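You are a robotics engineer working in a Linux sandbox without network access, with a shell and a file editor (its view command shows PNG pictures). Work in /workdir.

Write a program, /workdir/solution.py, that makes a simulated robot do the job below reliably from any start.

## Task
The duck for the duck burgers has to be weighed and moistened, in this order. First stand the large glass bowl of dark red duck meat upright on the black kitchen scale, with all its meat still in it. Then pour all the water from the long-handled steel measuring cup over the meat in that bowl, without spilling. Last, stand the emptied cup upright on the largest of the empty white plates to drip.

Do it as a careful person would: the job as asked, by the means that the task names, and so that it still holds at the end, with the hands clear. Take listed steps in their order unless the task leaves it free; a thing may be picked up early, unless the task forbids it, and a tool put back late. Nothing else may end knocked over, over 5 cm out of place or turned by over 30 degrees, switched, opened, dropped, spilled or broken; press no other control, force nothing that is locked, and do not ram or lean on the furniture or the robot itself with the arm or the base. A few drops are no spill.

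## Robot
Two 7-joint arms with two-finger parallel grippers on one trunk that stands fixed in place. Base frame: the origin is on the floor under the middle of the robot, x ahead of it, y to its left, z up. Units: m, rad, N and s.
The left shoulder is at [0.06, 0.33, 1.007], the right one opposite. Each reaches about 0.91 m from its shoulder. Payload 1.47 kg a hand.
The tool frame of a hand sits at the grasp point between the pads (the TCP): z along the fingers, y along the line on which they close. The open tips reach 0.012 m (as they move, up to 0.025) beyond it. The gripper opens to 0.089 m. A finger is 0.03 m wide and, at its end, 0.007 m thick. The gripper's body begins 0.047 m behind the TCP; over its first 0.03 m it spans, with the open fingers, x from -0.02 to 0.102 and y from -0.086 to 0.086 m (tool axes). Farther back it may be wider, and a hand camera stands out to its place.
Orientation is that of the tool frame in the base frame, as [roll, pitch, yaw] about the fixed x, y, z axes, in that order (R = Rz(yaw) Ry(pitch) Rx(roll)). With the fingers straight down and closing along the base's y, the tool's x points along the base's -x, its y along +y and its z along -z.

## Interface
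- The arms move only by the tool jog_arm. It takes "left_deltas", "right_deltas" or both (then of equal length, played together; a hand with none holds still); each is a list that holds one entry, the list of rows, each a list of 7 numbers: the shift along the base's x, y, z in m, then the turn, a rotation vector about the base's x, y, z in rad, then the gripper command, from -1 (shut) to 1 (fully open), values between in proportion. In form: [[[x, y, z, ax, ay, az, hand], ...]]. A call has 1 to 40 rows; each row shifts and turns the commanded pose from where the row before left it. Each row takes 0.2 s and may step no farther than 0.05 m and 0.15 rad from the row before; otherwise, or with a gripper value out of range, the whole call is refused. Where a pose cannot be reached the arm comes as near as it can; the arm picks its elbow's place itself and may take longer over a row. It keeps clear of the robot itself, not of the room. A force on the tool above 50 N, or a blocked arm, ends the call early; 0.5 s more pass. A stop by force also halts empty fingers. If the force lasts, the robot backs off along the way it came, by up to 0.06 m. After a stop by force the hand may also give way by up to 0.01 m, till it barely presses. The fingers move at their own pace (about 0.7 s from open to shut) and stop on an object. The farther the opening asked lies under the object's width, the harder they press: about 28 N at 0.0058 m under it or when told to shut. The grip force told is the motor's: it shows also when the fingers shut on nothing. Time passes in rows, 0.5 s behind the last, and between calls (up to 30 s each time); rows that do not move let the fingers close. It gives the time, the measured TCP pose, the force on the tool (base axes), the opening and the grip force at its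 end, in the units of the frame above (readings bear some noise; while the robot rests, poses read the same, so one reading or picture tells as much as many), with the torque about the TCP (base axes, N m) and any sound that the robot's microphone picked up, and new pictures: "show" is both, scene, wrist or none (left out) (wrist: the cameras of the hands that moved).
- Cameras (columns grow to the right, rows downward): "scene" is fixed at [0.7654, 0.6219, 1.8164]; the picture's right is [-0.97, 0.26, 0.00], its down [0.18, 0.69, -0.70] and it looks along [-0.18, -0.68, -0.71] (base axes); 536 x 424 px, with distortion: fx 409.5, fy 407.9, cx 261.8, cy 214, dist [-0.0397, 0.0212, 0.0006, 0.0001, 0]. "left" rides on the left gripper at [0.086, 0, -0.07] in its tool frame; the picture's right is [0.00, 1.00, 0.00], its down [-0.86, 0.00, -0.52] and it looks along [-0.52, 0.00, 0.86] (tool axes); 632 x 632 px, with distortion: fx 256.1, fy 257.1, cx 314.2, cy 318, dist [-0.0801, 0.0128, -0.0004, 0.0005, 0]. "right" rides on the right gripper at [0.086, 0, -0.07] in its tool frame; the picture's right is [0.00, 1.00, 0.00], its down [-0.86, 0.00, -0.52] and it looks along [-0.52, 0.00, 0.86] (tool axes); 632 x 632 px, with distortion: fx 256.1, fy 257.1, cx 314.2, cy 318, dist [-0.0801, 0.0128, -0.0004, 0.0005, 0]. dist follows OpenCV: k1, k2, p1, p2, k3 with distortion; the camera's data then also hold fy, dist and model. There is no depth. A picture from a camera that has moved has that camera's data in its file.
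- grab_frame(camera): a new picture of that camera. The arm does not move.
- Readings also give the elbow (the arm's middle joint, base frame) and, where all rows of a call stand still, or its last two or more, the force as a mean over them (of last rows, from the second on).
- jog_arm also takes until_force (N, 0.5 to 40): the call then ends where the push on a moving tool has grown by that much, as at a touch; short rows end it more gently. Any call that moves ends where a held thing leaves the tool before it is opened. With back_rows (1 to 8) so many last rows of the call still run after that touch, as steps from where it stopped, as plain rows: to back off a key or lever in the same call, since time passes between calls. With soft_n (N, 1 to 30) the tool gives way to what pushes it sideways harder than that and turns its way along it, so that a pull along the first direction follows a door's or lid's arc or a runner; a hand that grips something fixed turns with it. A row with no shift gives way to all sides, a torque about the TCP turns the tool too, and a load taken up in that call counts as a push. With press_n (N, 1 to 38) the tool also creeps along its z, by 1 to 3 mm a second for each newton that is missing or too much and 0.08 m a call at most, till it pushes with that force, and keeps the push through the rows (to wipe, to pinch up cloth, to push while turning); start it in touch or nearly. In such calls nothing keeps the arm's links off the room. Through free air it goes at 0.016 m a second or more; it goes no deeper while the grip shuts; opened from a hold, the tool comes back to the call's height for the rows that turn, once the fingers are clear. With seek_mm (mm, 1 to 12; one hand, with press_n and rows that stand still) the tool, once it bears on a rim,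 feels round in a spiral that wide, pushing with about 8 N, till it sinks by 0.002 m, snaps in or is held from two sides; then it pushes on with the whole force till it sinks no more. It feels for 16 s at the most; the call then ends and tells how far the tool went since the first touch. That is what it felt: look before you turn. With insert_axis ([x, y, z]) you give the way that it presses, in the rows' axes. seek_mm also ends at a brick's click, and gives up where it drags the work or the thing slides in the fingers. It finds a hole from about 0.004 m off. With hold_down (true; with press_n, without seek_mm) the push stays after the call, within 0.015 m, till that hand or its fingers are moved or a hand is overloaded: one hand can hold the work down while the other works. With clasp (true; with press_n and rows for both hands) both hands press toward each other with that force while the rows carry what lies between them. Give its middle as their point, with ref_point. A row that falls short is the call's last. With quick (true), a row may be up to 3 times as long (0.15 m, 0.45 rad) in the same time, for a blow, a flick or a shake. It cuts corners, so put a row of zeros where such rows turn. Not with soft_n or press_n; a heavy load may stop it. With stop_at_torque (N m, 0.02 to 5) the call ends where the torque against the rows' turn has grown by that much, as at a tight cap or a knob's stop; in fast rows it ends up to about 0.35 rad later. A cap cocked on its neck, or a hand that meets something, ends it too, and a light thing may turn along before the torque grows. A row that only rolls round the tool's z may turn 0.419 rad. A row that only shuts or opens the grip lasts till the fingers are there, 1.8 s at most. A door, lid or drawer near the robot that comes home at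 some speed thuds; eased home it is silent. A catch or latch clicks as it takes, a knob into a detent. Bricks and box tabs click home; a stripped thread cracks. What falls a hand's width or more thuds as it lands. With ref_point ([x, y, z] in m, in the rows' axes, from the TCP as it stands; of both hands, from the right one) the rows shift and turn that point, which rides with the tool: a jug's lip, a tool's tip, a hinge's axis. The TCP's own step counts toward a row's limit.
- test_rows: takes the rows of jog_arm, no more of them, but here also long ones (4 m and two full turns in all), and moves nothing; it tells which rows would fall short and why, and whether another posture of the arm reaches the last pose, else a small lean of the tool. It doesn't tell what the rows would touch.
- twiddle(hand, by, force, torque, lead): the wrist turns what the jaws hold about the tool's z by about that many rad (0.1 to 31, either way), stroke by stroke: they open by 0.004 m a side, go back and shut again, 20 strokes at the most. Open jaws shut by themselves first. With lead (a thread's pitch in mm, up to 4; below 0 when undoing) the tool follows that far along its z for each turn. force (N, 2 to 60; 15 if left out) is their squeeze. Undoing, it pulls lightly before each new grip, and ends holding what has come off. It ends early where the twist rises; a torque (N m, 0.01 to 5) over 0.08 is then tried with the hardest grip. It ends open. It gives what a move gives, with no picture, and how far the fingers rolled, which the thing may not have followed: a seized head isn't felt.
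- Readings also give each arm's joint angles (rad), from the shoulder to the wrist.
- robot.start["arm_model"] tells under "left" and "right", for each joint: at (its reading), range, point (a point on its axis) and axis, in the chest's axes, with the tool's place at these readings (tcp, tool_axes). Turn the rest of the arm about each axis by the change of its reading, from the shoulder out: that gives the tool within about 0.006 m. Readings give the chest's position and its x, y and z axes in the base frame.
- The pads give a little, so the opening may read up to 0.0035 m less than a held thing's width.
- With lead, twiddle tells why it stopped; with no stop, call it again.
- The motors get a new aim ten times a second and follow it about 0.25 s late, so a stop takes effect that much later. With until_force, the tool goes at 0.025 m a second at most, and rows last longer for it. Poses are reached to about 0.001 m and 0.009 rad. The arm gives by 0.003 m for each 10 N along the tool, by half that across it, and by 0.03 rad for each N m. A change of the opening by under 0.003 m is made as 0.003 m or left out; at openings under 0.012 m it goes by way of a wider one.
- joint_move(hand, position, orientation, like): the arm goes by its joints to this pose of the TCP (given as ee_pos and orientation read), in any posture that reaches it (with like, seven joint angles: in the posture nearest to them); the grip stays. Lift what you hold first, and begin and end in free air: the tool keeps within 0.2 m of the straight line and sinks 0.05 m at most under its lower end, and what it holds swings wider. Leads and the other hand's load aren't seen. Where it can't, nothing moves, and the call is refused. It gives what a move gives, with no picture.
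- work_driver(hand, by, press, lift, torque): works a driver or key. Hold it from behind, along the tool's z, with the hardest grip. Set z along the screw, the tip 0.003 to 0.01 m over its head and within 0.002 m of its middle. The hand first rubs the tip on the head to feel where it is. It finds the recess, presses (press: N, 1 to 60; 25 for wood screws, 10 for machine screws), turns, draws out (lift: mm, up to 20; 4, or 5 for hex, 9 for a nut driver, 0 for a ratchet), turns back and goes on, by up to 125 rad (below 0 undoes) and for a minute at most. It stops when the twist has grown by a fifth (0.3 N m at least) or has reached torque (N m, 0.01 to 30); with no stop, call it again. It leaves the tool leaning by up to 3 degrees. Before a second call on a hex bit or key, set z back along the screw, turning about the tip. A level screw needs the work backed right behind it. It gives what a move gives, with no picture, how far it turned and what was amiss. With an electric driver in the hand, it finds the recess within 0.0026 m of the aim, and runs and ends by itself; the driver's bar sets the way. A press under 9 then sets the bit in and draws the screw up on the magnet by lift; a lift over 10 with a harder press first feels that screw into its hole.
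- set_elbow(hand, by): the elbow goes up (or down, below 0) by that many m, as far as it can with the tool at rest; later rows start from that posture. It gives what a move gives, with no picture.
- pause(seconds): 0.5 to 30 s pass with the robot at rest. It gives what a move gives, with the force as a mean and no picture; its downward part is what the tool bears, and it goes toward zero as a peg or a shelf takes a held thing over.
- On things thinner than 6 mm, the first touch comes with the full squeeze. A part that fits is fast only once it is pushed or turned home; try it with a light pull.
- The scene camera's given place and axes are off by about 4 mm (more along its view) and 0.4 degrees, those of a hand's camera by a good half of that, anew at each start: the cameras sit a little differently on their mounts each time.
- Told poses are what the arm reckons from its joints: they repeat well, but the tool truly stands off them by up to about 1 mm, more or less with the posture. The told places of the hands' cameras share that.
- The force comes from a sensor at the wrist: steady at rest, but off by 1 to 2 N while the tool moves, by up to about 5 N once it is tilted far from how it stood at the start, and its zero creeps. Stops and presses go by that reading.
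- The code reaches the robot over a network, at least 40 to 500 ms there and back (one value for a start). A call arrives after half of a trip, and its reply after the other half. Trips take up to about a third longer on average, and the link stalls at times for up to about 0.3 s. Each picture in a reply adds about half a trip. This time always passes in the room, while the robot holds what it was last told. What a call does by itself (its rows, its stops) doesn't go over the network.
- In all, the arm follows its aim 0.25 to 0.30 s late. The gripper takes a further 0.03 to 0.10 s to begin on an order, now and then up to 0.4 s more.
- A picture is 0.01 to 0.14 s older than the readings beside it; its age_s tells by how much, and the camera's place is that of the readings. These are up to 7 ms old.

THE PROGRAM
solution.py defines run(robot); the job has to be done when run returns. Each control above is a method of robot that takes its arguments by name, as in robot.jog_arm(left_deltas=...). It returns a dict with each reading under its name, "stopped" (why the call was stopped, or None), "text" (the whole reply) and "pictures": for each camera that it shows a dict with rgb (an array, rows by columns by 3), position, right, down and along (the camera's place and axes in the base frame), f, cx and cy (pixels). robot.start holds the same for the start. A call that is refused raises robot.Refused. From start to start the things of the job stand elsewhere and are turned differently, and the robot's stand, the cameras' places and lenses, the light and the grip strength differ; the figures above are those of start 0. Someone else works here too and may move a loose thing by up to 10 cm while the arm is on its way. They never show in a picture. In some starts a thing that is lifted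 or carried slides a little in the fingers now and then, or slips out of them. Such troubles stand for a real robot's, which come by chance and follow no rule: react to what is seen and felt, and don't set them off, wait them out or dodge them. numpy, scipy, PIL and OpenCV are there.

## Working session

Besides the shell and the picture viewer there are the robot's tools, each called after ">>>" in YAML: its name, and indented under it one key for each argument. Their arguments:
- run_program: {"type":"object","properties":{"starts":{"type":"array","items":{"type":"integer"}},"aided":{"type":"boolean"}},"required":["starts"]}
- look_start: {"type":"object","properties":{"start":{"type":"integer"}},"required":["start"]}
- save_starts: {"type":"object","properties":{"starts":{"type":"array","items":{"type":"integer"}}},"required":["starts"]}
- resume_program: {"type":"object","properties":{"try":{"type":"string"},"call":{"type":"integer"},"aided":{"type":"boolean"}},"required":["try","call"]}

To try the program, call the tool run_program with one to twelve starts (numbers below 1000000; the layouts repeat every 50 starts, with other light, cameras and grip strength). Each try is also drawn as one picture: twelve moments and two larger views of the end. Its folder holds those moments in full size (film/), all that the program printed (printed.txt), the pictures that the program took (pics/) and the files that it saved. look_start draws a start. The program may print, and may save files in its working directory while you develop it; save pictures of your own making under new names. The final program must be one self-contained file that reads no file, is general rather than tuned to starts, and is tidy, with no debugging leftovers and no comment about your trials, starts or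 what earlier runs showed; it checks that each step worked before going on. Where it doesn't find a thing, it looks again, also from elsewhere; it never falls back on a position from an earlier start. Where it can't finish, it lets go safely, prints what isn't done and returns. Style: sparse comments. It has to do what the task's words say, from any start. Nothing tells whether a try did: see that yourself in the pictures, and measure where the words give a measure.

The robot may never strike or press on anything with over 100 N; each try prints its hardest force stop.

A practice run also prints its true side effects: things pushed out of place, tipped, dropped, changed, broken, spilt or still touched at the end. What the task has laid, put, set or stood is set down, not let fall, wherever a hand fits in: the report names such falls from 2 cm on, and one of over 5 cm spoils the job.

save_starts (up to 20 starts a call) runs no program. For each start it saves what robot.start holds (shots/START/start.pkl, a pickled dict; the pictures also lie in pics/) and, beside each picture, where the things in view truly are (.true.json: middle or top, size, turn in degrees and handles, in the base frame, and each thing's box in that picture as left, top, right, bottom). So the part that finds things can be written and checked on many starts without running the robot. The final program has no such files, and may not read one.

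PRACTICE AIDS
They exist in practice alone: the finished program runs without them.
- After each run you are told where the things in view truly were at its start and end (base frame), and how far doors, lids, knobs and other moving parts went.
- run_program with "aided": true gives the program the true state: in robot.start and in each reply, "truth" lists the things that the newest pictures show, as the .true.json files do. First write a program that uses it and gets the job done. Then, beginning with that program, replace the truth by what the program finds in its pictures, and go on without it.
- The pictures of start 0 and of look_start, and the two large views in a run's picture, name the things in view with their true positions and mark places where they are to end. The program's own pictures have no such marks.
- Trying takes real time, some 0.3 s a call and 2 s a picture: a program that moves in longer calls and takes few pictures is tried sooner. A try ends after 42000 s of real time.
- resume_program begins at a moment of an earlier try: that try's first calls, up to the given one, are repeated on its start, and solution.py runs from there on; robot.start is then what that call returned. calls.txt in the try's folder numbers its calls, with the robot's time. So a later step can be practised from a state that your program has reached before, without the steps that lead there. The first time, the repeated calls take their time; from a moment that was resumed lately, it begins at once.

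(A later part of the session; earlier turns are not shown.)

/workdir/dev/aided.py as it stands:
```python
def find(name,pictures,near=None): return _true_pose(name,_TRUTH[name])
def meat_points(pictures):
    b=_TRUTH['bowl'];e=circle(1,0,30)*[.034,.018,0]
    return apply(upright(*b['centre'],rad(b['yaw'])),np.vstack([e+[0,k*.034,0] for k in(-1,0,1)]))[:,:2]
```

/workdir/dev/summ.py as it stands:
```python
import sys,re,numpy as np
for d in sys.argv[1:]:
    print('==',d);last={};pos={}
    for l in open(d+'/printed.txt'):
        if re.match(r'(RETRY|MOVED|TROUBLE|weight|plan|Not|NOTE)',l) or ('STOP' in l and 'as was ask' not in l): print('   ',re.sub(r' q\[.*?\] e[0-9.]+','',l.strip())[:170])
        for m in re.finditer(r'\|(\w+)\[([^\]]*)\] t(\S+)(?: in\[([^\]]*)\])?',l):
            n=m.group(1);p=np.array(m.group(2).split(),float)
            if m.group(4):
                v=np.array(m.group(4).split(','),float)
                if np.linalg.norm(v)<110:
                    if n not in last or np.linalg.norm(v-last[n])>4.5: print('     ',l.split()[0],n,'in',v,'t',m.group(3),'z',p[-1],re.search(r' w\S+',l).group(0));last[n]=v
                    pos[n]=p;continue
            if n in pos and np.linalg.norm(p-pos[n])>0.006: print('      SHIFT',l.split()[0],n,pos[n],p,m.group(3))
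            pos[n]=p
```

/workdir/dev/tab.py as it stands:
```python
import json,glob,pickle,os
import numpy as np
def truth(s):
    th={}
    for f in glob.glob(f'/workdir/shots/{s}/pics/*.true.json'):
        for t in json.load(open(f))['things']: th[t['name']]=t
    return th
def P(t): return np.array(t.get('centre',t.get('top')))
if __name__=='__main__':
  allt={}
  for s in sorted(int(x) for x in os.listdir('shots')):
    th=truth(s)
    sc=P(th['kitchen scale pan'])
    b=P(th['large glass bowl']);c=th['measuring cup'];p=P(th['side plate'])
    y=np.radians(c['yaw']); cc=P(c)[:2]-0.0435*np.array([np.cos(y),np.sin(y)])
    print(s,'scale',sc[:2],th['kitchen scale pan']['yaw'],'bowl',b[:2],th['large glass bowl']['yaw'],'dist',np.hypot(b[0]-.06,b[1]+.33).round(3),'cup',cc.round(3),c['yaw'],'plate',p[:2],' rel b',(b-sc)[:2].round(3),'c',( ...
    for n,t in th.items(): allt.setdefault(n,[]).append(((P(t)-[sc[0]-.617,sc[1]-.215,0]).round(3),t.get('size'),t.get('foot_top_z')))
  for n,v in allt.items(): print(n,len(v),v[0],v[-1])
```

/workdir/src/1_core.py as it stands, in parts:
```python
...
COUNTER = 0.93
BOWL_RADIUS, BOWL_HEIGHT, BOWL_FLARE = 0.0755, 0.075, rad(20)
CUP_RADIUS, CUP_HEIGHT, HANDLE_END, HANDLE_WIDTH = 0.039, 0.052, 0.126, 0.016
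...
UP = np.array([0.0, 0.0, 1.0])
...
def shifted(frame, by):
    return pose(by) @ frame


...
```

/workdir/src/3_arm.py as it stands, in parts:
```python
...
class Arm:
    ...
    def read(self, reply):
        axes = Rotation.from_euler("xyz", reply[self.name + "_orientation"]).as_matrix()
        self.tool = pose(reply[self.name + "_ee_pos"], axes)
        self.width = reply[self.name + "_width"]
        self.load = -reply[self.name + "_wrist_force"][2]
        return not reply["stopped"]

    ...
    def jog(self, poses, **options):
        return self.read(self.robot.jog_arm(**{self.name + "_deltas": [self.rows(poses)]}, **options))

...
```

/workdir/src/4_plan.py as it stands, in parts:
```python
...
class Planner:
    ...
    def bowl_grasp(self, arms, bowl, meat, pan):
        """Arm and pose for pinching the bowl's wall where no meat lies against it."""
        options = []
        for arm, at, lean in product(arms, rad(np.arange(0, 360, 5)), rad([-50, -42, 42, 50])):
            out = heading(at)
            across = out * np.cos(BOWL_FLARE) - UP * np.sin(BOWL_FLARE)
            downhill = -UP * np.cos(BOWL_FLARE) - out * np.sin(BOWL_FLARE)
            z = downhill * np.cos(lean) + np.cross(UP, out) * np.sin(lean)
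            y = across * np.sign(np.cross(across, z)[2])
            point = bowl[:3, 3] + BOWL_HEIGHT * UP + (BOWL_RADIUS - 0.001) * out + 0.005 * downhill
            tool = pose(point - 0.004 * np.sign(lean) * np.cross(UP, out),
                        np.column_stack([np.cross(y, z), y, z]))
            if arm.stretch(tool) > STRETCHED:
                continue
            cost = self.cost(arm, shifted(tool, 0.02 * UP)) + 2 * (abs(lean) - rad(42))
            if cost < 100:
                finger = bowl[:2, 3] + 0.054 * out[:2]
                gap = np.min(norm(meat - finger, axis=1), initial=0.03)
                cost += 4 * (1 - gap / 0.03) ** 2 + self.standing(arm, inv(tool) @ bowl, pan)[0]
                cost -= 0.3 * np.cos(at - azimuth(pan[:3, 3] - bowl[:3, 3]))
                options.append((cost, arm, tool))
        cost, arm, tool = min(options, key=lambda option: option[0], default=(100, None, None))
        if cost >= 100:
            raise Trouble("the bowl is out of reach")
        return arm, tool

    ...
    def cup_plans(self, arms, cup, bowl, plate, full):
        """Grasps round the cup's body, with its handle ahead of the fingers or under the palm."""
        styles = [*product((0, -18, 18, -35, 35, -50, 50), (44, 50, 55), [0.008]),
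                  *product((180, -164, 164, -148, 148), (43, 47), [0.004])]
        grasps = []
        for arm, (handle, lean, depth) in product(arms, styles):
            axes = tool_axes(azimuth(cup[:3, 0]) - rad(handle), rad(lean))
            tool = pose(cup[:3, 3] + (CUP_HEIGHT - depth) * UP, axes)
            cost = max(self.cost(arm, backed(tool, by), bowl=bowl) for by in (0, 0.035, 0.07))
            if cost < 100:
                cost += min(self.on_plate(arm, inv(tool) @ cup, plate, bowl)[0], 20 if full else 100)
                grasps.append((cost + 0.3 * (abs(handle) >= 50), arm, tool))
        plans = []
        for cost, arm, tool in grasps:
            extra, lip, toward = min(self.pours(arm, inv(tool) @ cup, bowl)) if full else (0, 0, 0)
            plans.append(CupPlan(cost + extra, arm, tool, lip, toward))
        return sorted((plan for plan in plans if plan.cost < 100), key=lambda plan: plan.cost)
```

```bash
cd /workdir && python3 - <<'E'
s=open('src/4_plan.py').read()
s=s.replace("0.005 * downhill","0.015 * downhill").replace("point - 0.004 * np.sign(lean)","point - 0.002 * np.sign(lean)")
s=s.replace("(44, 50, 55), [0.008])","(44, 50, 55), (0.008, 0.016))").replace("(43, 47), [0.004])]","(39, 43), [0.014]),\n                  *product((180, -164, 164, -148, 148), [47], [0.008])]")
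s=s.replace("cost + 0.3 * (abs(handle) >= 50)","cost + 0.3 * (abs(handle) >= 50) - 150 * depth")
open('src/4_plan.py','w').write(s)
s=open('src/1_core.py').read().replace("0.075, rad(20)","0.075, rad(23)")
open('src/1_core.py','w').write(s)
E
cat dev/plantest.py; python3 dev/plantest.py | cut -c1-200
```

```text
import sys,time,pickle;sys.path.insert(0,'/workdir/dev')
for f in('1_core','3_arm','4_plan'): exec(open(f'/workdir/src/{f}.py').read())
from tab import truth,P
class Rb: pass
for s in range(50):
    rb=Rb();rb.start=pickle.load(open(f'/workdir/shots/{s}/start.pkl','rb'));th=truth(s)
    arms=[Arm(rb,'right'),Arm(rb,'left')]
    b=th['large glass bowl'];bowl=upright(*P(b)[:2],COUNTER);pan=upright(*P(th['kitchen scale pan']))
    c=th['measuring cup'];y=rad(c['yaw']);cup=upright(*(P(c)-.0435*heading(y))[:2],COUNTER,y);plate=upright(*P(th['side plate'])[:2],COUNTER)
    e=circle(1,0,30)*[.034,.018,0];meat=apply(upright(*P(b),rad(b['yaw'])),np.vstack([e+[0,k*.034,0] for k in(-1,0,1)]))[:,:2]
    t=time.time();pl=Planner([bowl,pan,cup,plate])
    arm,tool=pl.bowl_grasp(arms,bowl,meat,pan)
    o=f"{s} by{b['yaw']:.0f} {arm.name[0]} at {np.degrees(azimuth(tool[:3,3]-bowl[:3,3])):.0f} tilt {np.degrees(np.arccos(-tool[2,2])):.0f} st {arm.stretch(tool):.3f} | H{c['yaw']:.0f} "
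    ps=pl.cup_plans(arms,cup,pan,plate,True)
    for a in arms:
      for p in [p for p in ps if p.arm is a][:1]:
        g=inv(p.grasp)@cup;az=azimuth(p.grasp[:3,2])
        h=[apply(pl.pouring(g,pan,p.lip,p.toward,rad(t))@g,CUP_RADIUS*heading(p.lip)+CUP_HEIGHT*UP)[2]-1.023 for t in(40,70,110)]
        o+=f"[{a.name[0]} c{p.cost:.1f} az{np.degrees(az):.0f} phi{np.degrees(wrap(y-az)):.0f} th{np.degrees(np.arccos(-p.grasp[2,2])):.0f} lip{np.degrees(wrap(p.lip+y-az)):.0f} psi{np.degrees(p.toward):.0f} h{(np.array(h)*1000).astype(int)}]"
    print(o,len(ps),round(time.time()-t,1))
0 by90 r at 112 tilt 54 st 0.605 | H83 [r c0.2 az83 phi0 th44 lip-62 psi44 h[43 31 43]][l c0.1 az-65 phi148 th43 lip45 psi3 h[43 24 44]] 45 2.8
1 by90 r at 112 tilt 47 st 0.493 | H-42 [r c0.5 az106 phi-148 th43 lip45 psi56 h[43 24 44]][l c-0.0 az-60 phi18 th44 lip-45 psi21 h[43 29 42]] 52 3.2
2 by-177 l at -162 tilt 47 st 0.614 | H53 [r c-0.2 az53 phi0 th44 lip-62 psi41 h[43 31 43]][l c0.6 az18 phi35 th50 lip-45 psi6 h[43 24 34]] 60 4.7
3 by90 r at 112 tilt 54 st 0.605 | H78 [r c1.4 az78 phi0 th50 lip-62 psi44 h[43 31 40]][l c0.5 az-70 phi148 th43 lip45 psi3 h[43 24 44]] 45 3.8
4 by90 r at 112 tilt 47 st 0.532 | H-8 [r c0.8 az10 phi-18 th50 lip-62 psi75 h[52 67 67]][l c0.4 az-43 phi35 th44 lip-45 psi5 h[43 24 42]] 52 4.6
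5 by90 r at 112 tilt 47 st 0.493 | H-104 [r c-0.2 az44 phi-148 th43 lip45 psi56 h[43 24 44]][l c0.4 az-69 phi-35 th44 lip45 psi-9 h[43 24 42]] 32 3.0
6 by90 r at 112 tilt 54 st 0.605 | H-17 [r c0.3 az1 phi-18 th50 lip45 psi14 h[43 29 34]][l c-0.2 az-17 phi0 th50 lip62 psi3 h[43 31 40]] 72 6.0
7 by90 r at 112 tilt 54 st 0.605 | H77 [r c0.3 az77 phi0 th50 lip-62 psi44 h[43 31 40]][l c2.4 az-71 phi148 th47 lip45 psi3 h[43 24 40]] 45 3.7
8 by-92 r at -112 tilt 54 st 0.616 | H-104 [r c2.5 az44 phi-148 th47 lip62 psi44 h[43 28 45]] 8 1.2
9 by90 r at 112 tilt 54 st 0.605 | H-165 [r c0.7 az31 phi164 th43 lip62 psi44 h[43 30 44]][l c1.0 az-17 phi-148 th43 lip45 psi3 h[43 24 44]] 22 2.4
10 by90 r at 112 tilt 47 st 0.616 | H18 [r c-0.2 az18 phi0 th44 lip-62 psi42 h[43 31 43]][l c1.4 az-17 phi35 th50 lip-45 psi-2 h[43 24 34]] 66 5.7
11 by-1 r at 157 tilt 47 st 0.613 | H112 [r c21.6 az94 phi18 th50 lip62 psi32 h[52 67 67]][l c-0.0 az-36 phi148 th43 lip45 psi8 h[43 24 44]] 30 3.2
12 by90 r at 112 tilt 54 st 0.605 | H93 [r c1.8 az75 phi18 th50 lip-45 psi44 h[43 29 34]][l c0.3 az-55 phi148 th43 lip45 psi3 h[43 24 44]] 36 3.4
13 by90 r at 112 tilt 54 st 0.605 | H75 [r c0.4 az57 phi18 th50 lip-45 psi44 h[43 29 34]][l c0.4 az-73 phi148 th43 lip45 psi3 h[43 24 44]] 39 3.8
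14 by-1 r at 152 tilt 47 st 0.618 | H137 [r c2.8 az-11 phi148 th47 lip62 psi44 h[43 28 45]][l c0.2 az-27 phi164 th43 lip45 psi3 h[43 24 44]] 25 2.6
15 by90 r at 112 tilt 54 st 0.605 | H-134 [r c1.1 az30 phi-164 th43 lip-62 psi44 h[43 30 44]][l c1.2 az14 phi-148 th43 lip45 psi3 h[43 24 44]] 19 2.3
16 by90 r at 112 tilt 54 st 0.615 | H-78 [r c1.1 az70 phi-148 th43 lip62 psi32 h[43 30 44]] 6 1.0
17 by90 r at 112 tilt 54 st 0.605 | H48 [r c-0.0 az48 phi0 th50 lip-62 psi44 h[43 31 40]][l c0.6 az13 phi35 th50 lip-45 psi3 h[43 24 34]] 63 5.2
18 by90 r at 112 tilt 47 st 0.616 | H-104 [r c0.1 az44 phi-148 th43 lip45 psi27 h[43 24 44]][l c0.1 az-69 phi-35 th50 lip45 psi-2 h[43 24 34]] 30 2.8
19 by90 r at 112 tilt 47 st 0.616 | H-99 [r c1.2 az49 phi-148 th43 lip45 psi27 h[43 24 44]] 12 1.1
20 by90 r at 112 tilt 54 st 0.605 | H136 [r c1.3 az-12 phi148 th43 lip-62 psi44 h[43 30 44]][l c0.7 az-28 phi164 th43 lip45 psi3 h[43 24 44]] 25 2.6
21 by-96 r at -117 tilt 54 st 0.608 | H-178 [r c1.1 az18 phi164 th43 lip45 psi27 h[43 24 44]][l c0.8 az-30 phi-148 th43 lip45 psi-1 h[43 24 44]] 27 2.5
22 by90 r at 112 tilt 47 st 0.616 | H-119 [r c1.2 az29 phi-148 th43 lip45 psi27 h[43 24 44]][l c1.4 az29 phi-148 th43 lip45 psi-1 h[43 24 44]] 18 1.6
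23 by90 r at 112 tilt 47 st 0.616 | H-109 [r c0.1 az39 phi-148 th43 lip45 psi27 h[43 24 44]][l c0.9 az-59 phi-50 th50 lip62 psi-1 h[43 31 40]] 28 2.6
24 by90 r at 112 tilt 54 st 0.605 | H52 [r c-0.0 az52 phi0 th50 lip-62 psi44 h[43 31 40]][l c1.2 az17 phi35 th50 lip-45 psi3 h[43 24 34]] 51 4.6
25 by90 r at 112 tilt 47 st 0.493 | H94 [r c0.5 az76 phi18 th44 lip-45 psi71 h[43 29 42]][l c0.2 az-54 phi148 th43 lip45 psi21 h[43 24 44]] 34 3.0
26 by90 r at 112 tilt 47 st 0.616 | H-15 [r c0.0 az3 phi-18 th50 lip45 psi12 h[43 29 34]][l c1.0 az3 phi-18 th50 lip45 psi-2 h[43 29 34]] 66 5.8
27 by-102 r at 97 tilt 47 st 0.550 | H-17 [r c0.5 az1 phi-18 th44 lip45 psi56 h[43 29 42]][l c0.2 az-17 phi0 th44 lip-62 psi36 h[43 31 43]] 56 3.6
28 by90 r at 112 tilt 54 st 0.605 | H-110 [r c0.5 az38 phi-148 th43 lip62 psi44 h[43 30 44]][l c0.2 az-75 phi-35 th44 lip45 psi-12 h[43 24 42]] 25 2.7
29 by90 r at 112 tilt 54 st 0.605 | H162 [r c2.5 az14 phi148 th47 lip62 psi44 h[43 28 45]][l c0.2 az-34 phi-164 th43 lip45 psi3 h[43 24 44]] 23 2.6
30 by90 r at 112 tilt 47 st 0.616 | H-83 [r c1.4 az65 phi-148 th43 lip45 psi27 h[43 24 44]][l c2.9 az-48 phi-35 th44 lip45 psi-17 h[43 24 44]] 10 1.1
31 by-179 r at 157 tilt 47 st 0.612 | H179 [r c2.5 az31 phi148 th47 lip62 psi44 h[43 28 45]][l c0.2 az-33 phi-148 th43 lip45 psi3 h[43 24 44]] 25 1.5
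32 by90 r at 112 tilt 47 st 0.616 | H-164 [r c0.0 az32 phi164 th43 lip45 psi27 h[43 24 44]][l c0.6 az-16 phi-148 th43 lip45 psi-2 h[43 24 44]] 27 1.2
33 by90 r at -112 tilt 47 st 0.617 | H-138 [l c0.2 az10 phi-148 th43 lip45 psi-2 h[43 24 44]] 12 1.2
34 by90 r at 112 tilt 54 st 0.605 | H-17 [r c1.5 az1 phi-18 th55 lip45 psi14 h[43 29 29]][l c-0.1 az1 phi-18 th50 lip45 psi3 h[43 29 34]] 48 2.0
35 by90 r at 112 tilt 47 st 0.616 | H115 [r c1.6 az80 phi35 th50 lip-45 psi12 h[43 24 34]][l c0.8 az-33 phi148 th43 lip45 psi-2 h[43 24 44]] 32 1.5
36 by90 r at 112 tilt 54 st 0.615 | H-6 [r c20.2 az-6 phi0 th50 lip-62 psi47 h[43 31 40]][l c-0.2 az-6 phi0 th50 lip62 psi8 h[43 31 40]] 64 2.8
37 by-177 r at 157 tilt 47 st 0.612 | H-33 [r c1.7 az-15 phi-18 th50 lip62 psi17 h[43 31 40]][l c-0.5 az-15 phi-18 th50 lip45 psi-7 h[43 29 34]] 41 3.0
38 by90 r at 112 tilt 54 st 0.605 | H82 [r c0.2 az82 phi0 th50 lip-62 psi44 h[43 31 40]][l c1.1 az-66 phi148 th43 lip45 psi3 h[43 24 44]] 45 2.9
39 by90 r at 112 tilt 47 st 0.493 | H179 [r c-0.1 az31 phi148 th43 lip45 psi56 h[43 24 44]][l c0.6 az-1 phi-180 th43 lip45 psi21 h[43 24 44]] 26 1.8
40 by90 r at 112 tilt 54 st 0.605 | H-3 [r c0.1 az-3 phi0 th44 lip-62 psi44 h[43 31 43]][l c-0.3 az-3 phi0 th50 lip62 psi3 h[43 31 40]] 54 3.4
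41 by90 r at 112 tilt 54 st 0.615 | H-148 [r c1.9 az32 phi-180 th43 lip62 psi32 h[43 30 44]][l c1.6 az16 phi-164 th43 lip45 psi8 h[43 24 44]] 22 1.8
42 by90 r at 112 tilt 54 st 0.615 | H-48 [r c1.3 az-30 phi-18 th50 lip62 psi17 h[43 31 40]][l c-0.5 az-30 phi-18 th50 lip45 psi-7 h[43 29 34]] 49 3.5
43 by90 r at 112 tilt 47 st 0.616 | H77 [r c0.1 az59 phi18 th50 lip-45 psi27 h[43 29 34]][l c0.8 az-71 phi148 th43 lip45 psi-2 h[43 24 44]] 39 2.5
44 by98 r at 122 tilt 54 st 0.627 | H-129 [r c20.9 az35 phi-164 th43 lip-62 psi62 h[43 30 44]][l c0.4 az19 phi-148 th43 lip45 psi8 h[43 24 44]] 22 1.8
45 by90 r at 112 tilt 54 st 0.615 | H0 [r c20.2 az0 phi0 th50 lip-62 psi47 h[43 31 40]][l c-0.2 az0 phi0 th50 lip62 psi8 h[43 31 40]] 64 4.4
46 by90 r at 112 tilt 47 st 0.493 | H40 [r c-0.2 az40 phi0 th44 lip-62 psi41 h[43 31 43]][l c0.3 az5 phi35 th44 lip-45 psi6 h[43 24 42]] 60 3.9
47 by90 r at 112 tilt 47 st 0.493 | H123 [r c0.6 az-25 phi148 th43 lip45 psi56 h[43 24 44]][l c0.2 az-41 phi164 th43 lip45 psi21 h[43 24 44]] 32 2.2
48 by-178 r at -157 tilt 47 st 0.622 | H171 [r c0.0 az23 phi148 th43 lip45 psi27 h[43 24 44]][l c1.1 az-41 phi-148 th43 lip45 psi-2 h[43 24 44]] 30 2.0
49 by90 r at 112 tilt 54 st 0.605 | H-113 [r c1.2 az35 phi-148 th43 lip62 psi44 h[43 30 44]][l c0.7 az-63 phi-50 th44 lip45 psi-12 h[43 24 42]] 23 1.8
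```

```bash
cd /workdir && cat src/1_core.py dev/aided.py src/3_arm.py src/4_plan.py src/5_job.py dev/log_tail.py > solution.py
```

```text
(no output)
```

>>> run_program:
  starts: [8,7,13,14,15,16,18,19]
  aided: true

```text
start 8: the program ran to its end; ended at 119 s after 77 calls; force stops 0; side effects: none; picture: runs/010_start8/film.png
truly, at the start (base frame, m): large glass bowl middle [0.941, -0.257, 0.968], turned -92.0 degrees; kitchen scale pan top [0.617, 0.215, 0.948], turned 90.0 degrees; measuring cup middle [0.572, -0.006, 0.956], turned -104.0 degrees; side plate top [0.85, 0.06, 0.936], turned 90.0 degrees; tomato ketchup bottle flip lid middle [0.565, 0.39, 1.13], turned to -0.0 degrees (shut 0.0, open 150.0); half burger wrapper middle [0.686, -0.729, 0.947], its own corners [[0.684, -0.714, 0.934], [0.694, -0.717, 0.936], [0.698, -0.761, 0.93], [0.692, -0.763, 0.93]], 39% lying open
truly, at the end (base frame, m): large glass bowl middle [0.609, 0.214, 0.986], turned -34.0 degrees; measuring cup middle [0.81, 0.019, 0.962], turned -127.0 degrees; side plate top [0.85, 0.06, 0.936], turned 90.0 degrees; tomato ketchup bottle flip lid middle [0.565, 0.39, 1.13], turned to -0.0 degrees (shut 0.0, open 150.0); mild mustard bottle middle [0.56, 0.49, 1.022], turned 90.0 degrees; tomato ketchup bottle middle [0.565, 0.39, 1.028], turned 90.0 degrees; pepper mill middle [0.56, 0.67, 1.02], turned 90.0 degrees; salt shaker middle [0.56, 0.59, 0.974], turned 90.0 degrees; glass herb bowl middle [0.635, -0.25, 0.958], turned 90.0 degrees; duck meat piece middle [0.588, 0.186, 0.989]
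truly, parts that move: tomato ketchup bottle flip lid turns from 0 (shut) to 150 (open) degrees: -0 at the start, -0 to -0 on the way, -0 at the end; scoop thumb lever turns from 0 (shut) to 12 (open) degrees: -0 at the start, -0 to -0 on the way, -0 at the end; kitchen scale tare button slides from 0 (shut) to 2 (open) mm: -0 at the start, -0 to -0 on the way, -0 at the end
a r p[0.798 0.034 1.042] q[0.6 0.8 -0.2 1.1 0.3 0.5 -0.2] e1.18 w0.0887 g0.0 f[-0.5 0.6 2.3]
  113.6 jog_a r p[0.765 0.018 1.11] q[0.7 0.6 -0.3 1.3 0.3 0.4 -0.2] e1.23 w0.0887 g0.1 f[-1.1 0.6 1.8]
  pic 29 right pour/inspect
  115.9 jog_a r p[0.747 0.009 1.23] q[0.6 0.5 -0.3 1.0 0.2 0.8 -0.1] e1.23 w0.0887 g0.1 f[-0.6 0.7 2.0]
  118.1 joint r p[0.46 -0.091 1.307] q[0.4 -0.5 0.2 1.9 -0.2 0.9 0.4] e1.29 w0.0887 g0.1 f[-0.9 1.1 1.8]
  pic 30 right survey
  pic 31 left survey
  pic 32 scene survey

start 7: the program ran to its end; ended at 120 s after 76 calls; force stops 0; side effects: none; picture: runs/010_start7/film.png
truly, at the start (base frame, m): large glass bowl middle [0.92, -0.269, 0.968], turned 90.0 degrees; kitchen scale pan top [0.617, 0.215, 0.948], turned 90.0 degrees; measuring cup middle [0.555, -0.017, 0.956], turned 77.0 degrees; side plate top [0.852, -0.051, 0.936], turned -98.0 degrees; tomato ketchup bottle flip lid middle [0.565, 0.39, 1.13], turned to -0.0 degrees (shut 0.0, open 150.0)
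truly, at the end (base frame, m): large glass bowl middle [0.616, 0.208, 0.986], turned 139.0 degrees; kitchen scale pan top [0.617, 0.215, 0.948], turned 90.0 degrees; measuring cup middle [0.891, -0.037, 0.962], turned 17.0 degrees; side plate top [0.852, -0.051, 0.936], turned -98.0 degrees; tomato ketchup bottle flip lid middle [0.565, 0.39, 1.13], turned to -0.0 degrees (shut 0.0, open 150.0); mild mustard bottle middle [0.56, 0.49, 1.022], turned 90.0 degrees; tomato ketchup bottle middle [0.565, 0.39, 1.028], turned 90.0 degrees; pepper mill middle [0.56, 0.67, 1.02], turned 90.0 degrees; salt shaker middle [0.56, 0.59, 0.974], turned 90.0 degrees; glass herb bowl middle [0.635, -0.25, 0.958], turned 90.0 degrees; duck meat piece middle [0.593, 0.182, 0.991]
truly, parts that move: tomato ketchup bottle flip lid turns from 0 (shut) to 150 (open) degrees: -0 at the start, -0 to -0 on the way, -0 at the end; scoop thumb lever turns from 0 (shut) to 12 (open) degrees: -0 at the start, -0 to -0 on the way, -0 at the end; kitchen scale tare button slides from 0 (shut) to 2 (open) mm: -0 at the start, -0 to -0 on the way, -0 at the end
 r p[0.808 -0.066 1.049] q[0.9 0.8 -0.9 1.3 1.1 0.5 -0.6] e1.18 w0.0888 g0.0 f[0.3 0.0 0.7]
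  115.4 jog_a r p[0.763 -0.082 1.109] q[1.1 0.6 -1.1 1.5 1.0 0.6 -0.6] e1.22 w0.0888 g0.1 f[0.1 -0.3 0.1]
  pic 29 right pour/inspect
  117.7 jog_a r p[0.763 -0.082 1.23] q[1.0 0.7 -1.1 1.1 0.9 0.9 -0.4] e1.23 w0.0888 g0.0 f[0.1 0.0 0.5]
  120.1 joint r p[0.459 -0.09 1.307] q[0.4 -0.5 0.2 1.9 -0.2 0.9 0.4] e1.29 w0.0888 g0.1 f[0.2 0.0 0.6]
  pic 30 right survey
  pic 31 left survey
  pic 32 scene survey

start 13: the program ran to its end; ended at 137 s after 76 calls; force stops 0; side effects: none; picture: runs/010_start13/film.png
truly, at the start (base frame, m): large glass bowl middle [0.92, -0.269, 0.968], turned 90.0 degrees; kitchen scale pan top [0.617, 0.215, 0.948], turned 90.0 degrees; measuring cup middle [0.607, -0.079, 0.956], turned 75.0 degrees; side plate top [0.82, -0.011, 0.936], turned -15.0 degrees; tomato ketchup bottle flip lid middle [0.565, 0.39, 1.13], turned to -0.0 degrees (shut 0.0, open 150.0)
truly, at the end (base frame, m): large glass bowl middle [0.617, 0.215, 0.986], turned 133.0 degrees; kitchen scale pan top [0.617, 0.215, 0.948], turned 90.0 degrees; measuring cup middle [0.853, 0.018, 0.962], turned 41.0 degrees; side plate top [0.82, -0.011, 0.936], turned -15.0 degrees; tomato ketchup bottle flip lid middle [0.565, 0.39, 1.13], turned to -0.0 degrees (shut 0.0, open 150.0); mild mustard bottle middle [0.56, 0.49, 1.022], turned 90.0 degrees; tomato ketchup bottle middle [0.565, 0.39, 1.028], turned 90.0 degrees; pepper mill middle [0.56, 0.67, 1.02], turned 90.0 degrees; salt shaker middle [0.56, 0.59, 0.974], turned 90.0 degrees; glass herb bowl middle [0.635, -0.25, 0.958], turned 90.0 degrees; duck meat piece middle [0.591, 0.193, 0.991]
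truly, parts that move: tomato ketchup bottle flip lid turns from 0 (shut) to 150 (open) degrees: -0 at the start, -0 to -0 on the way, -0 at the end; scoop thumb lever turns from 0 (shut) to 12 (open) degrees: -0 at the start, -0 to -0 on the way, -0 at the end; kitchen scale tare button slides from 0 (shut) to 2 (open) mm: -0 at the start, -0 to -0 on the way, -0 at the end
p[0.778 -0.029 1.031] q[0.9 0.7 -0.7 1.4 0.9 0.4 -0.6] e1.21 w0.0887 g0.0 f[1.0 -0.2 -0.4]
  131.7 jog_a r p[0.732 -0.048 1.109] q[1.1 0.5 -0.9 1.6 0.8 0.4 -0.5] e1.25 w0.0887 g0.2 f[0.7 0.0 0.0]
  pic 29 right pour/inspect
  134.2 jog_a r p[0.732 -0.048 1.23] q[1.1 0.5 -0.9 1.2 0.6 0.8 -0.3] e1.25 w0.0887 g0.1 f[0.6 0.2 -0.5]
  136.4 joint r p[0.46 -0.09 1.307] q[0.4 -0.5 0.2 1.9 -0.2 0.9 0.4] e1.29 w0.0887 g0.0 f[0.7 -0.3 -0.8]
  pic 30 right survey
  pic 31 left survey
  pic 32 scene survey

start 14: the program ran to its end; ended at 130 s after 80 calls; force stops 0; side effects: none; picture: runs/010_start14/film.png
truly, at the start (base frame, m): large glass bowl middle [0.933, -0.239, 0.968], turned -1.0 degrees; kitchen scale pan top [0.617, 0.215, 0.948], turned 90.0 degrees; measuring cup middle [0.631, 0.032, 0.956], turned 137.0 degrees; side plate top [0.85, 0.06, 0.936], turned 90.0 degrees; tomato ketchup bottle flip lid middle [0.565, 0.39, 1.13], turned to -0.0 degrees (shut 0.0, open 150.0); tomato ketchup bottle middle [0.565, 0.39, 1.028], turned 90.0 degrees; kitchen scale middle [0.635, 0.215, 0.939], turned 90.0 degrees
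truly, at the end (base frame, m): large glass bowl middle [0.619, 0.214, 0.986], turned 7.0 degrees; kitchen scale pan top [0.617, 0.215, 0.948], turned 90.0 degrees; measuring cup middle [0.821, 0.089, 0.962], turned 136.0 degrees; side plate top [0.85, 0.06, 0.936], turned 90.0 degrees; tomato ketchup bottle flip lid middle [0.565, 0.39, 1.13], turned to -0.0 degrees (shut 0.0, open 150.0); duck meat piece middle [0.622, 0.179, 0.989]; duck meat piece middle [0.618, 0.248, 0.991]; duck meat piece middle [0.621, 0.214, 0.966]; kitchen scale middle [0.635, 0.215, 0.939], turned 90.0 degrees; tomato ketchup bottle middle [0.565, 0.39, 1.028], turned 90.0 degrees
truly, parts that move: tomato ketchup bottle flip lid turns from 0 (shut) to 150 (open) degrees: -0 at the start, -0 to -0 on the way, -0 at the end; scoop thumb lever turns from 0 (shut) to 12 (open) degrees: -0 at the start, -0 to -0 on the way, -0 at the end; kitchen scale tare button slides from 0 (shut) to 2 (open) mm: -0 at the start, -0 to -0 on the way, -0 at the end
a l p[0.812 0.074 1.041] q[-0.2 0.9 0.9 1.2 -1.0 0.7 0.5] e1.17 w0.0886 g0.0 f[-0.7 0.5 -1.0]
  124.9 jog_a l p[0.76 0.091 1.109] q[-0.5 0.6 1.0 1.5 -1.0 0.5 0.6] e1.23 w0.0886 g0.0 f[-0.8 0.4 -0.8]
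  pic 29 left pour/inspect
  127.2 jog_a l p[0.76 0.09 1.229] q[-0.4 0.6 1.1 1.2 -0.8 0.8 0.4] e1.23 w0.0886 g0.3 f[-0.8 0.6 -1.1]
  129.4 joint l p[0.46 0.09 1.307] q[0.4 -0.5 0.2 1.9 -0.2 0.9 0.4] e1.29 w0.0886 g0.1 f[-1.1 0.4 -1.4]
  pic 30 right survey
  pic 31 left survey
  pic 32 scene survey

start 15: the program ran to its end; ended at 135 s after 97 calls; force stops 0; side effects: spilled 13 ml or g; something was spilt; picture: runs/010_start15/film.png
truly, at the start (base frame, m): large glass bowl middle [0.92, -0.269, 0.968], turned 90.0 degrees; kitchen scale pan top [0.617, 0.215, 0.948], turned 90.0 degrees; measuring cup middle [0.613, -0.025, 0.956], turned -134.0 degrees; side plate top [0.843, -0.012, 0.936], turned 5.0 degrees; tomato ketchup bottle flip lid middle [0.565, 0.39, 1.13], turned to -0.0 degrees (shut 0.0, open 150.0); tomato ketchup bottle middle [0.565, 0.39, 1.028], turned 90.0 degrees; kitchen scale middle [0.635, 0.215, 0.939], turned 90.0 degrees; mild mustard bottle middle [0.56, 0.49, 1.022], turned 90.0 degrees
truly, at the end (base frame, m): large glass bowl middle [0.618, 0.212, 0.986], turned 128.0 degrees; kitchen scale pan top [0.617, 0.215, 0.948], turned 90.0 degrees; measuring cup middle [0.815, -0.041, 0.962], turned -131.0 degrees; side plate top [0.843, -0.012, 0.936], turned 5.0 degrees; tomato ketchup bottle flip lid middle [0.565, 0.39, 1.13], turned to -0.0 degrees (shut 0.0, open 150.0); mild mustard bottle middle [0.56, 0.49, 1.022], turned 90.0 degrees; tomato ketchup bottle middle [0.565, 0.39, 1.028], turned 90.0 degrees; pepper mill middle [0.56, 0.67, 1.02], turned 90.0 degrees; salt shaker middle [0.56, 0.59, 0.974], turned 90.0 degrees; glass herb bowl middle [0.635, -0.25, 0.958], turned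 90.0 degrees; duck meat piece middle [0.591, 0.191, 0.991]
truly, parts that move: tomato ketchup bottle flip lid turns from 0 (shut) to 150 (open) degrees: -0 at the start, -0 to -0 on the way, -0 at the end; scoop thumb lever turns from 0 (shut) to 12 (open) degrees: -0 at the start, -0 to -0 on the way, -0 at the end; kitchen scale tare button slides from 0 (shut) to 2 (open) mm: -0 at the start, -0 to -0 on the way, -0 at the end
r p[0.805 -0.028 1.057] q[0.5 0.7 -0.2 1.1 0.2 0.6 -0.1] e1.20 w0.0888 g0.1 f[0.1 0.0 0.0]
  130.6 jog_a r p[0.755 -0.048 1.109] q[0.5 0.4 -0.2 1.5 0.2 0.3 -0.1] e1.26 w0.0888 g0.0 f[0.2 0.1 0.0]
  pic 36 right pour/inspect
  132.9 jog_a r p[0.756 -0.047 1.229] q[0.5 0.4 -0.2 1.1 0.1 0.7 -0.1] e1.25 w0.0888 g0.0 f[0.1 0.3 -0.3]
  134.8 joint r p[0.46 -0.091 1.307] q[0.4 -0.5 0.2 1.9 -0.2 0.9 0.4] e1.29 w0.0888 g0.1 f[0.3 0.0 0.0]
  pic 37 right survey
  pic 38 left survey
  pic 39 scene survey

start 16: the program ran to its end; ended at 130 s after 77 calls; force stops 0; side effects: none; picture: runs/010_start16/film.png
truly, at the start (base frame, m): large glass bowl middle [0.92, -0.219, 0.968], turned 90.0 degrees; kitchen scale pan top [0.617, 0.265, 0.948], turned 90.0 degrees; measuring cup middle [0.58, 0.074, 0.956], turned -78.0 degrees; side plate top [0.783, 0.054, 0.936], turned 1.0 degrees; tomato ketchup bottle flip lid middle [0.565, 0.44, 1.13], turned to -0.0 degrees (shut 0.0, open 150.0); tomato ketchup bottle middle [0.565, 0.44, 1.028], turned 90.0 degrees; half burger wrapper middle [0.686, -0.679, 0.947], its own corners [[0.684, -0.664, 0.934], [0.694, -0.667, 0.936], [0.698, -0.711, 0.93], [0.692, -0.713, 0.93]], 39% lying open; beef burger half middle [0.689, -0.704, 0.948]; kitchen scale middle [0.635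, 0.265, 0.939], turned 90.0 degrees; beef burger half middle [0.69, -0.738, 0.948]
truly, at the end (base frame, m): large glass bowl middle [0.618, 0.266, 0.986], turned 135.0 degrees; kitchen scale pan top [0.617, 0.265, 0.948], turned 90.0 degrees; measuring cup middle [0.766, 0.026, 0.962], turned -126.0 degrees; side plate top [0.783, 0.054, 0.936], turned 1.0 degrees; tomato ketchup bottle flip lid middle [0.565, 0.44, 1.13], turned to -0.0 degrees (shut 0.0, open 150.0); tomato ketchup bottle middle [0.565, 0.44, 1.028], turned 90.0 degrees; mild mustard bottle middle [0.56, 0.54, 1.022], turned 90.0 degrees; glass herb bowl middle [0.635, -0.2, 0.958], turned 90.0 degrees; salt shaker middle [0.56, 0.64, 0.974], turned 90.0 degrees; pepper mill middle [0.56, 0.72, 1.02], turned 90.0 degrees
truly, parts that move: tomato ketchup bottle flip lid turns from 0 (shut) to 150 (open) degrees: -0 at the start, -0 to -0 on the way, -0 at the end; scoop thumb lever turns from 0 (shut) to 12 (open) degrees: -0 at the start, -0 to -0 on the way, -0 at the end; kitchen scale tare button slides from 0 (shut) to 2 (open) mm: -0 at the start, -0 to -0 on the way, -0 at the end
g_a r p[0.747 0.034 1.039] q[0.7 0.6 -0.3 1.3 0.3 0.5 -0.2] e1.22 w0.0888 g0.0 f[0.2 -0.4 0.6]
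  124.2 jog_a r p[0.699 0.01 1.109] q[0.8 0.3 -0.3 1.6 0.2 0.3 -0.2] e1.27 w0.0888 g0.0 f[0.0 -0.3 0.4]
  pic 29 right pour/inspect
  126.9 jog_a r p[0.7 0.01 1.229] q[0.8 0.3 -0.3 1.3 0.2 0.7 -0.1] e1.27 w0.0888 g0.0 f[0.1 -0.2 0.6]
  129.0 joint r p[0.46 -0.091 1.307] q[0.4 -0.5 0.2 1.9 -0.2 0.9 0.4] e1.29 w0.0888 g0.0 f[0.5 -0.5 0.3]
  pic 30 right survey
  pic 31 left survey
  pic 32 scene survey

start 18: the program ran to its end; ended at 130 s after 79 calls; force stops 0; side effects: none; picture: runs/010_start18/film.png
truly, at the start (base frame, m): large glass bowl middle [0.92, -0.319, 0.968], turned 90.0 degrees; kitchen scale pan top [0.617, 0.165, 0.948], turned 90.0 degrees; measuring cup middle [0.548, -0.124, 0.956], turned -104.0 degrees; side plate top [0.795, -0.077, 0.936], turned 96.0 degrees; tomato ketchup bottle flip lid middle [0.565, 0.34, 1.13], turned to -0.0 degrees (shut 0.0, open 150.0); tomato ketchup bottle middle [0.565, 0.34, 1.028], turned 90.0 degrees
truly, at the end (base frame, m): large glass bowl middle [0.617, 0.166, 0.986], turned 145.0 degrees; measuring cup middle [0.822, -0.115, 0.962], turned -57.0 degrees; side plate top [0.795, -0.077, 0.936], turned 96.0 degrees; tomato ketchup bottle flip lid middle [0.565, 0.34, 1.13], turned to -0.0 degrees (shut 0.0, open 150.0); duck meat piece middle [0.597, 0.138, 0.991]; duck meat piece middle [0.639, 0.193, 0.989]; duck meat piece middle [0.616, 0.166, 0.966]; tomato ketchup bottle middle [0.565, 0.34, 1.028], turned 90.0 degrees; kitchen scale middle [0.635, 0.165, 0.939], turned 90.0 degrees
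truly, parts that move: tomato ketchup bottle flip lid turns from 0 (shut) to 150 (open) degrees: -0 at the start, -0 to -0 on the way, -0 at the end; scoop thumb lever turns from 0 (shut) to 12 (open) degrees: -0 at the start, -0 to -0 on the way, -0 at the end; kitchen scale tare button slides from 0 (shut) to 2 (open) mm: -0 at the start, -0 to -0 on the way, -0 at the end
-0.055 1.031] q[-2.3 -0.7 2.6 1.4 0.7 0.3 -0.5] e1.20 w0.0888 g0.0 f[-0.5 -0.5 -0.3]
  123.7 jog_a l p[0.713 -0.031 1.109] q[-2.1 -0.5 2.5 1.5 0.6 0.4 -0.4] e1.25 w0.0888 g0.1 f[-0.1 -0.3 -0.2]
  pic 29 left pour/inspect
  126.1 jog_a l p[0.713 -0.031 1.23] q[-2.1 -0.5 2.4 1.1 0.5 0.8 -0.3] e1.24 w0.0888 g0.0 f[-0.6 -0.5 -0.1]
  129.8 joint l p[0.46 0.09 1.307] q[0.4 -0.5 0.2 1.9 -0.2 0.9 0.4] e1.29 w0.0888 g0.0 f[-0.2 -0.3 -0.1]
  pic 30 right survey
  pic 31 left survey
  pic 32 scene survey

start 19: the program ran to its end; ended at 137 s after 76 calls; force stops 0; side effects: none; picture: runs/010_start19/film.png
truly, at the start (base frame, m): large glass bowl middle [0.92, -0.319, 0.968], turned 90.0 degrees; kitchen scale pan top [0.617, 0.165, 0.948], turned 90.0 degrees; measuring cup middle [0.683, -0.033, 0.956], turned -99.0 degrees; side plate top [0.85, 0.01, 0.936], turned 90.0 degrees; tomato ketchup bottle flip lid middle [0.565, 0.34, 1.13], turned to -0.0 degrees (shut 0.0, open 150.0); tomato ketchup bottle middle [0.565, 0.34, 1.028], turned 90.0 degrees
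truly, at the end (base frame, m): large glass bowl middle [0.618, 0.164, 0.986], turned 135.0 degrees; kitchen scale pan top [0.617, 0.165, 0.948], turned 90.0 degrees; measuring cup middle [0.817, -0.024, 0.962], turned -129.0 degrees; side plate top [0.85, 0.01, 0.936], turned 90.0 degrees; tomato ketchup bottle flip lid middle [0.565, 0.34, 1.13], turned to -0.0 degrees (shut 0.0, open 150.0); mild mustard bottle middle [0.56, 0.44, 1.022], turned 90.0 degrees; pepper mill middle [0.56, 0.62, 1.02], turned 90.0 degrees; tomato ketchup bottle middle [0.565, 0.34, 1.028], turned 90.0 degrees; salt shaker middle [0.56, 0.54, 0.974], turned 90.0 degrees; duck meat piece middle [0.593, 0.14, 0.991]; glass herb bowl middle [0.635, -0.3, 0.958], turned 90.0 degrees
truly, parts that move: tomato ketchup bottle flip lid turns from 0 (shut) to 150 (open) degrees: -0 at the start, -0 to -0 on the way, -0 at the end; scoop thumb lever turns from 0 (shut) to 12 (open) degrees: -0 at the start, -0 to -0 on the way, -0 at the end; kitchen scale tare button slides from 0 (shut) to 2 (open) mm: -0 at the start, -0 to -0 on the way, -0 at the end
 -0.009 1.04] q[0.5 0.7 -0.1 1.1 0.1 0.5 -0.1] e1.19 w0.0884 g0.0 f[-0.9 -1.6 -1.8]
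  131.1 jog_a r p[0.762 -0.028 1.109] q[0.5 0.5 -0.1 1.4 0.1 0.4 -0.1] e1.25 w0.0884 g0.0 f[-1.2 -2.0 -1.6]
  pic 29 right pour/inspect
  133.8 jog_a r p[0.763 -0.028 1.231] q[0.5 0.5 -0.1 1.0 0.1 0.8 -0.0] e1.24 w0.0884 g0.1 f[-0.7 -1.9 -1.9]
  135.9 joint r p[0.46 -0.09 1.306] q[0.4 -0.5 0.2 1.9 -0.2 0.9 0.4] e1.29 w0.0884 g0.2 f[-0.8 -2.5 -1.7]
  pic 30 right survey
  pic 31 left survey
  pic 32 scene survey
```

```bash
cd /workdir && python3 dev/summ.py runs/010_*
```

```text
== runs/010_start13
      28.2 bowl in [-35.  54.  32.] t 1 z 0.986  w0.008
    weight bowl 5.4 0.008
    plan right 0.36787590231765277 [ 57.         -63.          44.37600093]
      73.0 cup in [ 19. -13.  38.] t 0 z 0.974  w0.0792
    weight cup 1.9 0.0792
== runs/010_start14
      22.7 bowl in [-30.  56.  36.] t 0 z 0.968  w0.008
    weight bowl 6.1000000000000005 0.008
      36.0 bowl in [-34.  55.  39.] t 0 z 1.0  w0.0077
    plan left 0.22612750381955649 [ -27.         -119.            3.27470255]
      70.4 cup in [-38. -11. -20.] t 0 z 0.956  w0.0791
    weight cup 1.5999999999999999 0.0791
      90.6 cup in [-40. -16. -17.] t 48 z 1.085  w0.0784
== runs/010_start15
      23.8 bowl in [-36.  54.  31.] t 1 z 0.987  w0.0079
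    weight bowl 5.3 0.0079
    plan right 1.0588218449383069 [ 30.         102.          44.17194849]
      60.1 cup in [-40.  11. -20.] t 0 z 0.956  w0.0792
    weight cup 1.5999999999999999 0.0792
    64.7 jog_a r p[0.644 0.006 1.084] w0.06 g0.0 f[0.1 0.1 -0.1] |cup[0.668 -0.003 0.958] t5 STOP stopped in row 6 (right hand): the held thing left the tool; the commanded p
      SHIFT 64.7 cup [ 0.613 -0.025  0.973] [ 0.668 -0.003  0.958] 5
    RETRY the right arm was stopped on its way
      SHIFT 66.6 cup [ 0.668 -0.003  0.958] [ 0.66  -0.004  0.956] 0
    plan right 1.0918067561561795 [ 44.         210.          44.17194849]
      82.7 cup in [-48.  21.  -4.] t 0 z 0.956  w0.0787
    weight cup 0.3 0.0787
== runs/010_start16
      26.4 bowl in [-36.  55.  32.] t 0 z 0.985  w0.008
    weight bowl 5.3 0.008
    plan right 1.1876815267093912 [ 70.         210.          31.89113131]
      68.6 cup in [-35.  23. -16.] t 0 z 0.973  w0.0789
    weight cup 1.5 0.0789
      107.0 cup in [-36.  18. -15.] t 6 z 1.063  w0.0773
      SHIFT 119.9 cup [0.761 0.022 0.96 ] [0.766 0.026 0.962] 0
== runs/010_start18
      22.3 bowl in [-30.  54.  37.] t 0 z 0.985  w0.0077
    weight bowl 5.4 0.0077
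    plan left 0.09147487763128703 [-69.          80.          -1.41292364]
      70.0 cup in [15. 24. 34.] t 0 z 0.973  w0.0792
    weight cup 1.5 0.0792
      108.1 cup in [21. 22. 38.] t 1 z 1.066  w0.0775
== runs/010_start19
      29.3 bowl in [-30.  54.  37.] t 0 z 0.986  w0.0075
    weight bowl 5.2 0.0075
    plan right 1.2115794053938067 [ 49.         193.          26.51795557]
      70.5 cup in [-35.  22. -16.] t 0 z 0.956  w0.0789
    weight cup 1.7000000000000002 0.0789
== runs/010_start7
      22.4 bowl in [-36.  54.  32.] t 0 z 0.986  w0.008
    weight bowl 5.8 0.008
    plan right 0.32700615998391935 [ 77.         -62.          44.38662278]
      63.7 cup in [20.  0. 41.] t 0 z 0.956  w0.0775
      65.3 cup in [ 5.  1. 50.] t 0 z 0.956  w0.078
    weight cup -1.0 0.078
      SHIFT 105.9 bowl [0.617 0.215 0.986] [0.616 0.208 0.986] 0
== runs/010_start8
      26.4 bowl in [-35. -55.  32.] t 1 z 0.987  w0.0081
    weight bowl 5.6 0.0081
      35.5 bowl in [-41. -55.  32.] t 3 z 1.045  w0.0081
    plan right 2.4586108315761406 [ 44.         210.          44.73785057]
      61.3 cup in [-39.  22. -16.] t 0 z 0.956  w0.0787
    weight cup 1.5 0.0787
```

```bash
cd /workdir && sed -n 36,48p runs/010_start15/calls.txt; cat > dev/e5.py <<'E'
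def run(robot):
    arm = Arm.__new__(Arm); arm.robot=robot; arm.name='right'; arm.opening=0.06; arm.read(robot.pause(seconds=0.5))
    for i in range(12):
        if not arm.jog([arm.tool, shifted(arm.tool, 0.008*UP)]): break
    robot.pause(seconds=1)
E
cat src/1_core.py dev/aided.py src/3_arm.py dev/e5.py dev/log_tail.py | sed "s/s.n=0;/s.n=0;s.a='right';/" > solution.py
```

```text
36 53.8 s grab_frame
37 57.5 s jog_arm
38 57.6 s grab_frame
39 58.8 s pause
40 60.1 s jog_arm
41 61.7 s jog_arm
42 62.8 s pause
43 62.8 s grab_frame
44 63.0 s test_rows
45 64.7 s jog_arm
46 64.8 s grab_frame
47 64.9 s grab_frame
48 65.0 s grab_frame
```

>>> resume_program:
  try: "010_start15"
  call: 42
  aided: true

```text
start 15: the program ran to its end; ended at 73 s after 11 calls; force stops 0; side effects: spilled 12 ml or g; something was spilt; picture: runs/011_start15/film.png
truly, at the start (base frame, m): large glass bowl middle [0.92, -0.269, 0.968], turned 90.0 degrees; kitchen scale pan top [0.617, 0.215, 0.948], turned 90.0 degrees; measuring cup middle [0.613, -0.025, 0.956], turned -134.0 degrees; side plate top [0.843, -0.012, 0.936], turned 5.0 degrees; tomato ketchup bottle flip lid middle [0.565, 0.39, 1.13], turned to -0.0 degrees (shut 0.0, open 150.0); tomato ketchup bottle middle [0.565, 0.39, 1.028], turned 90.0 degrees; kitchen scale middle [0.635, 0.215, 0.939], turned 90.0 degrees; mild mustard bottle middle [0.56, 0.49, 1.022], turned 90.0 degrees
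truly, at the end (base frame, m): large glass bowl middle [0.618, 0.212, 0.986], turned 128.0 degrees; kitchen scale pan top [0.617, 0.215, 0.948], turned 90.0 degrees; measuring cup middle [0.669, -0.047, 0.956], turned -130.0 degrees; side plate top [0.843, -0.012, 0.936], turned 5.0 degrees; duck meat piece middle [0.591, 0.191, 0.991]; duck meat piece middle [0.617, 0.212, 0.966]; side plate middle [0.843, -0.012, 0.94], turned 5.0 degrees; duck meat piece middle [0.646, 0.232, 0.989]; kitchen scale middle [0.635, 0.215, 0.939], turned 90.0 degrees; glass herb bowl middle [0.635, -0.25, 0.958], turned 90.0 degrees; tomato ketchup bottle flip lid middle [0.565, 0.39, 1.13], turned to -0.0 degrees (shut 0.0, open 150.0); kitchen scale tare button middle [0.721, 0.27, 0.949], slid to -0.0 (shut 0.0, open 0.002); duck fat piece middle [0.742, -0.262, 0.967]; small glass bowl middle [0.768, -0.27, 0.956], turned 90.0 degrees; duck fat piece middle [0.767, -0.268, 0.947]; bun heel middle [0.83, 0.255, 0.938]
truly, parts that move: tomato ketchup bottle flip lid turns from 0 (shut) to 150 (open) degrees: -0 at the start, -0 to -0 on the way, -0 at the end; scoop thumb lever turns from 0 (shut) to 12 (open) degrees: -0 at the start, -0 to -0 on the way, -0 at the end; kitchen scale tare button slides from 0 (shut) to 2 (open) mm: -0 at the start, -0 to -0 on the way, -0 at the end
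0.644 0.006 1.05] q[0.5 0.2 0.0 1.9 -0.0 0.3 0.0] e1.28 w0.0792 g23.4 f[0.0 -0.1 -1.8] |cup[0.613 -0.025 1.037] t1 in[-40, 12, -20]
  71.5 jog_a r p[0.644 0.007 1.059] q[0.5 0.2 0.0 1.9 -0.0 0.3 0.0] e1.28 w0.06 g0.1 f[0.1 0.2 -0.2] |cup[0.671 -0.052 0.956] t7 STOP stopped in row 1 (right hand): the held thing left the tool; the commanded pose is now the measured one
  73.0 pause r p[0.644 0.007 1.059] q[0.5 0.2 0.0 1.9 -0.0 0.3 0.0] e1.28 w0.06 g0.0 f[0.1 0.2 -0.2] |cup[0.669 -0.047 0.956] t0
```

```bash
cd /workdir && grep -v "^ *$" $(ls -d runs/011*)/printed.txt | sed -E 's/ q\[[^]]*\] e[0-9.]+//' | cut -c1-200
```

```text
  63.8 pause r p[0.644 0.006 0.986] w0.0792 g22.6 f[0.0 0.2 -1.5] |bowl[0.618 0.212 0.986] t0 in[58, -191, 56] |scale[0.617 0.215 0.948] t0 in[32, -194, 84] |cup[0.613 -0.025 0.973] t1 in[-40, 12, -20
  64.8 jog_a r p[0.643 0.006 0.994] w0.0792 g22.8 f[0.0 0.0 -1.8] |cup[0.612 -0.025 0.981] t1 in[-40, 11, -20]
  65.6 jog_a r p[0.644 0.006 1.003] w0.0792 g22.8 f[0.2 0.3 -1.5] |cup[0.613 -0.025 0.99] t1 in[-40, 12, -20]
  66.3 jog_a r p[0.644 0.006 1.011] w0.0792 g23.2 f[-0.1 0.2 -1.5] |cup[0.613 -0.025 0.998] t1 in[-40, 12, -20]
  67.1 jog_a r p[0.644 0.006 1.018] w0.0792 g23.0 f[0.1 0.1 -1.5] |cup[0.613 -0.025 1.005] t1 in[-40, 12, -20]
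  67.9 jog_a r p[0.644 0.006 1.027] w0.0792 g22.8 f[0.2 0.2 -1.6] |cup[0.612 -0.025 1.013] t1 in[-41, 11, -20]
  68.7 jog_a r p[0.644 0.006 1.034] w0.0792 g22.4 f[0.1 0.1 -1.7] |cup[0.612 -0.025 1.021] t1 in[-40, 11, -20]
  69.5 jog_a r p[0.644 0.006 1.042] w0.0792 g22.6 f[0.0 0.1 -1.4] |cup[0.613 -0.025 1.029] t1 in[-40, 12, -19]
  70.2 jog_a r p[0.644 0.006 1.05] w0.0792 g23.4 f[0.0 -0.1 -1.8] |cup[0.613 -0.025 1.037] t1 in[-40, 12, -20]
  71.5 jog_a r p[0.644 0.007 1.059] w0.06 g0.1 f[0.1 0.2 -0.2] |cup[0.671 -0.052 0.956] t7 STOP stopped in row 1 (right hand): the held thing left the tool; the commanded pose is now the measured one
  73.0 pause r p[0.644 0.007 1.059] w0.06 g0.0 f[0.1 0.2 -0.2] |cup[0.669 -0.047 0.956] t0
```

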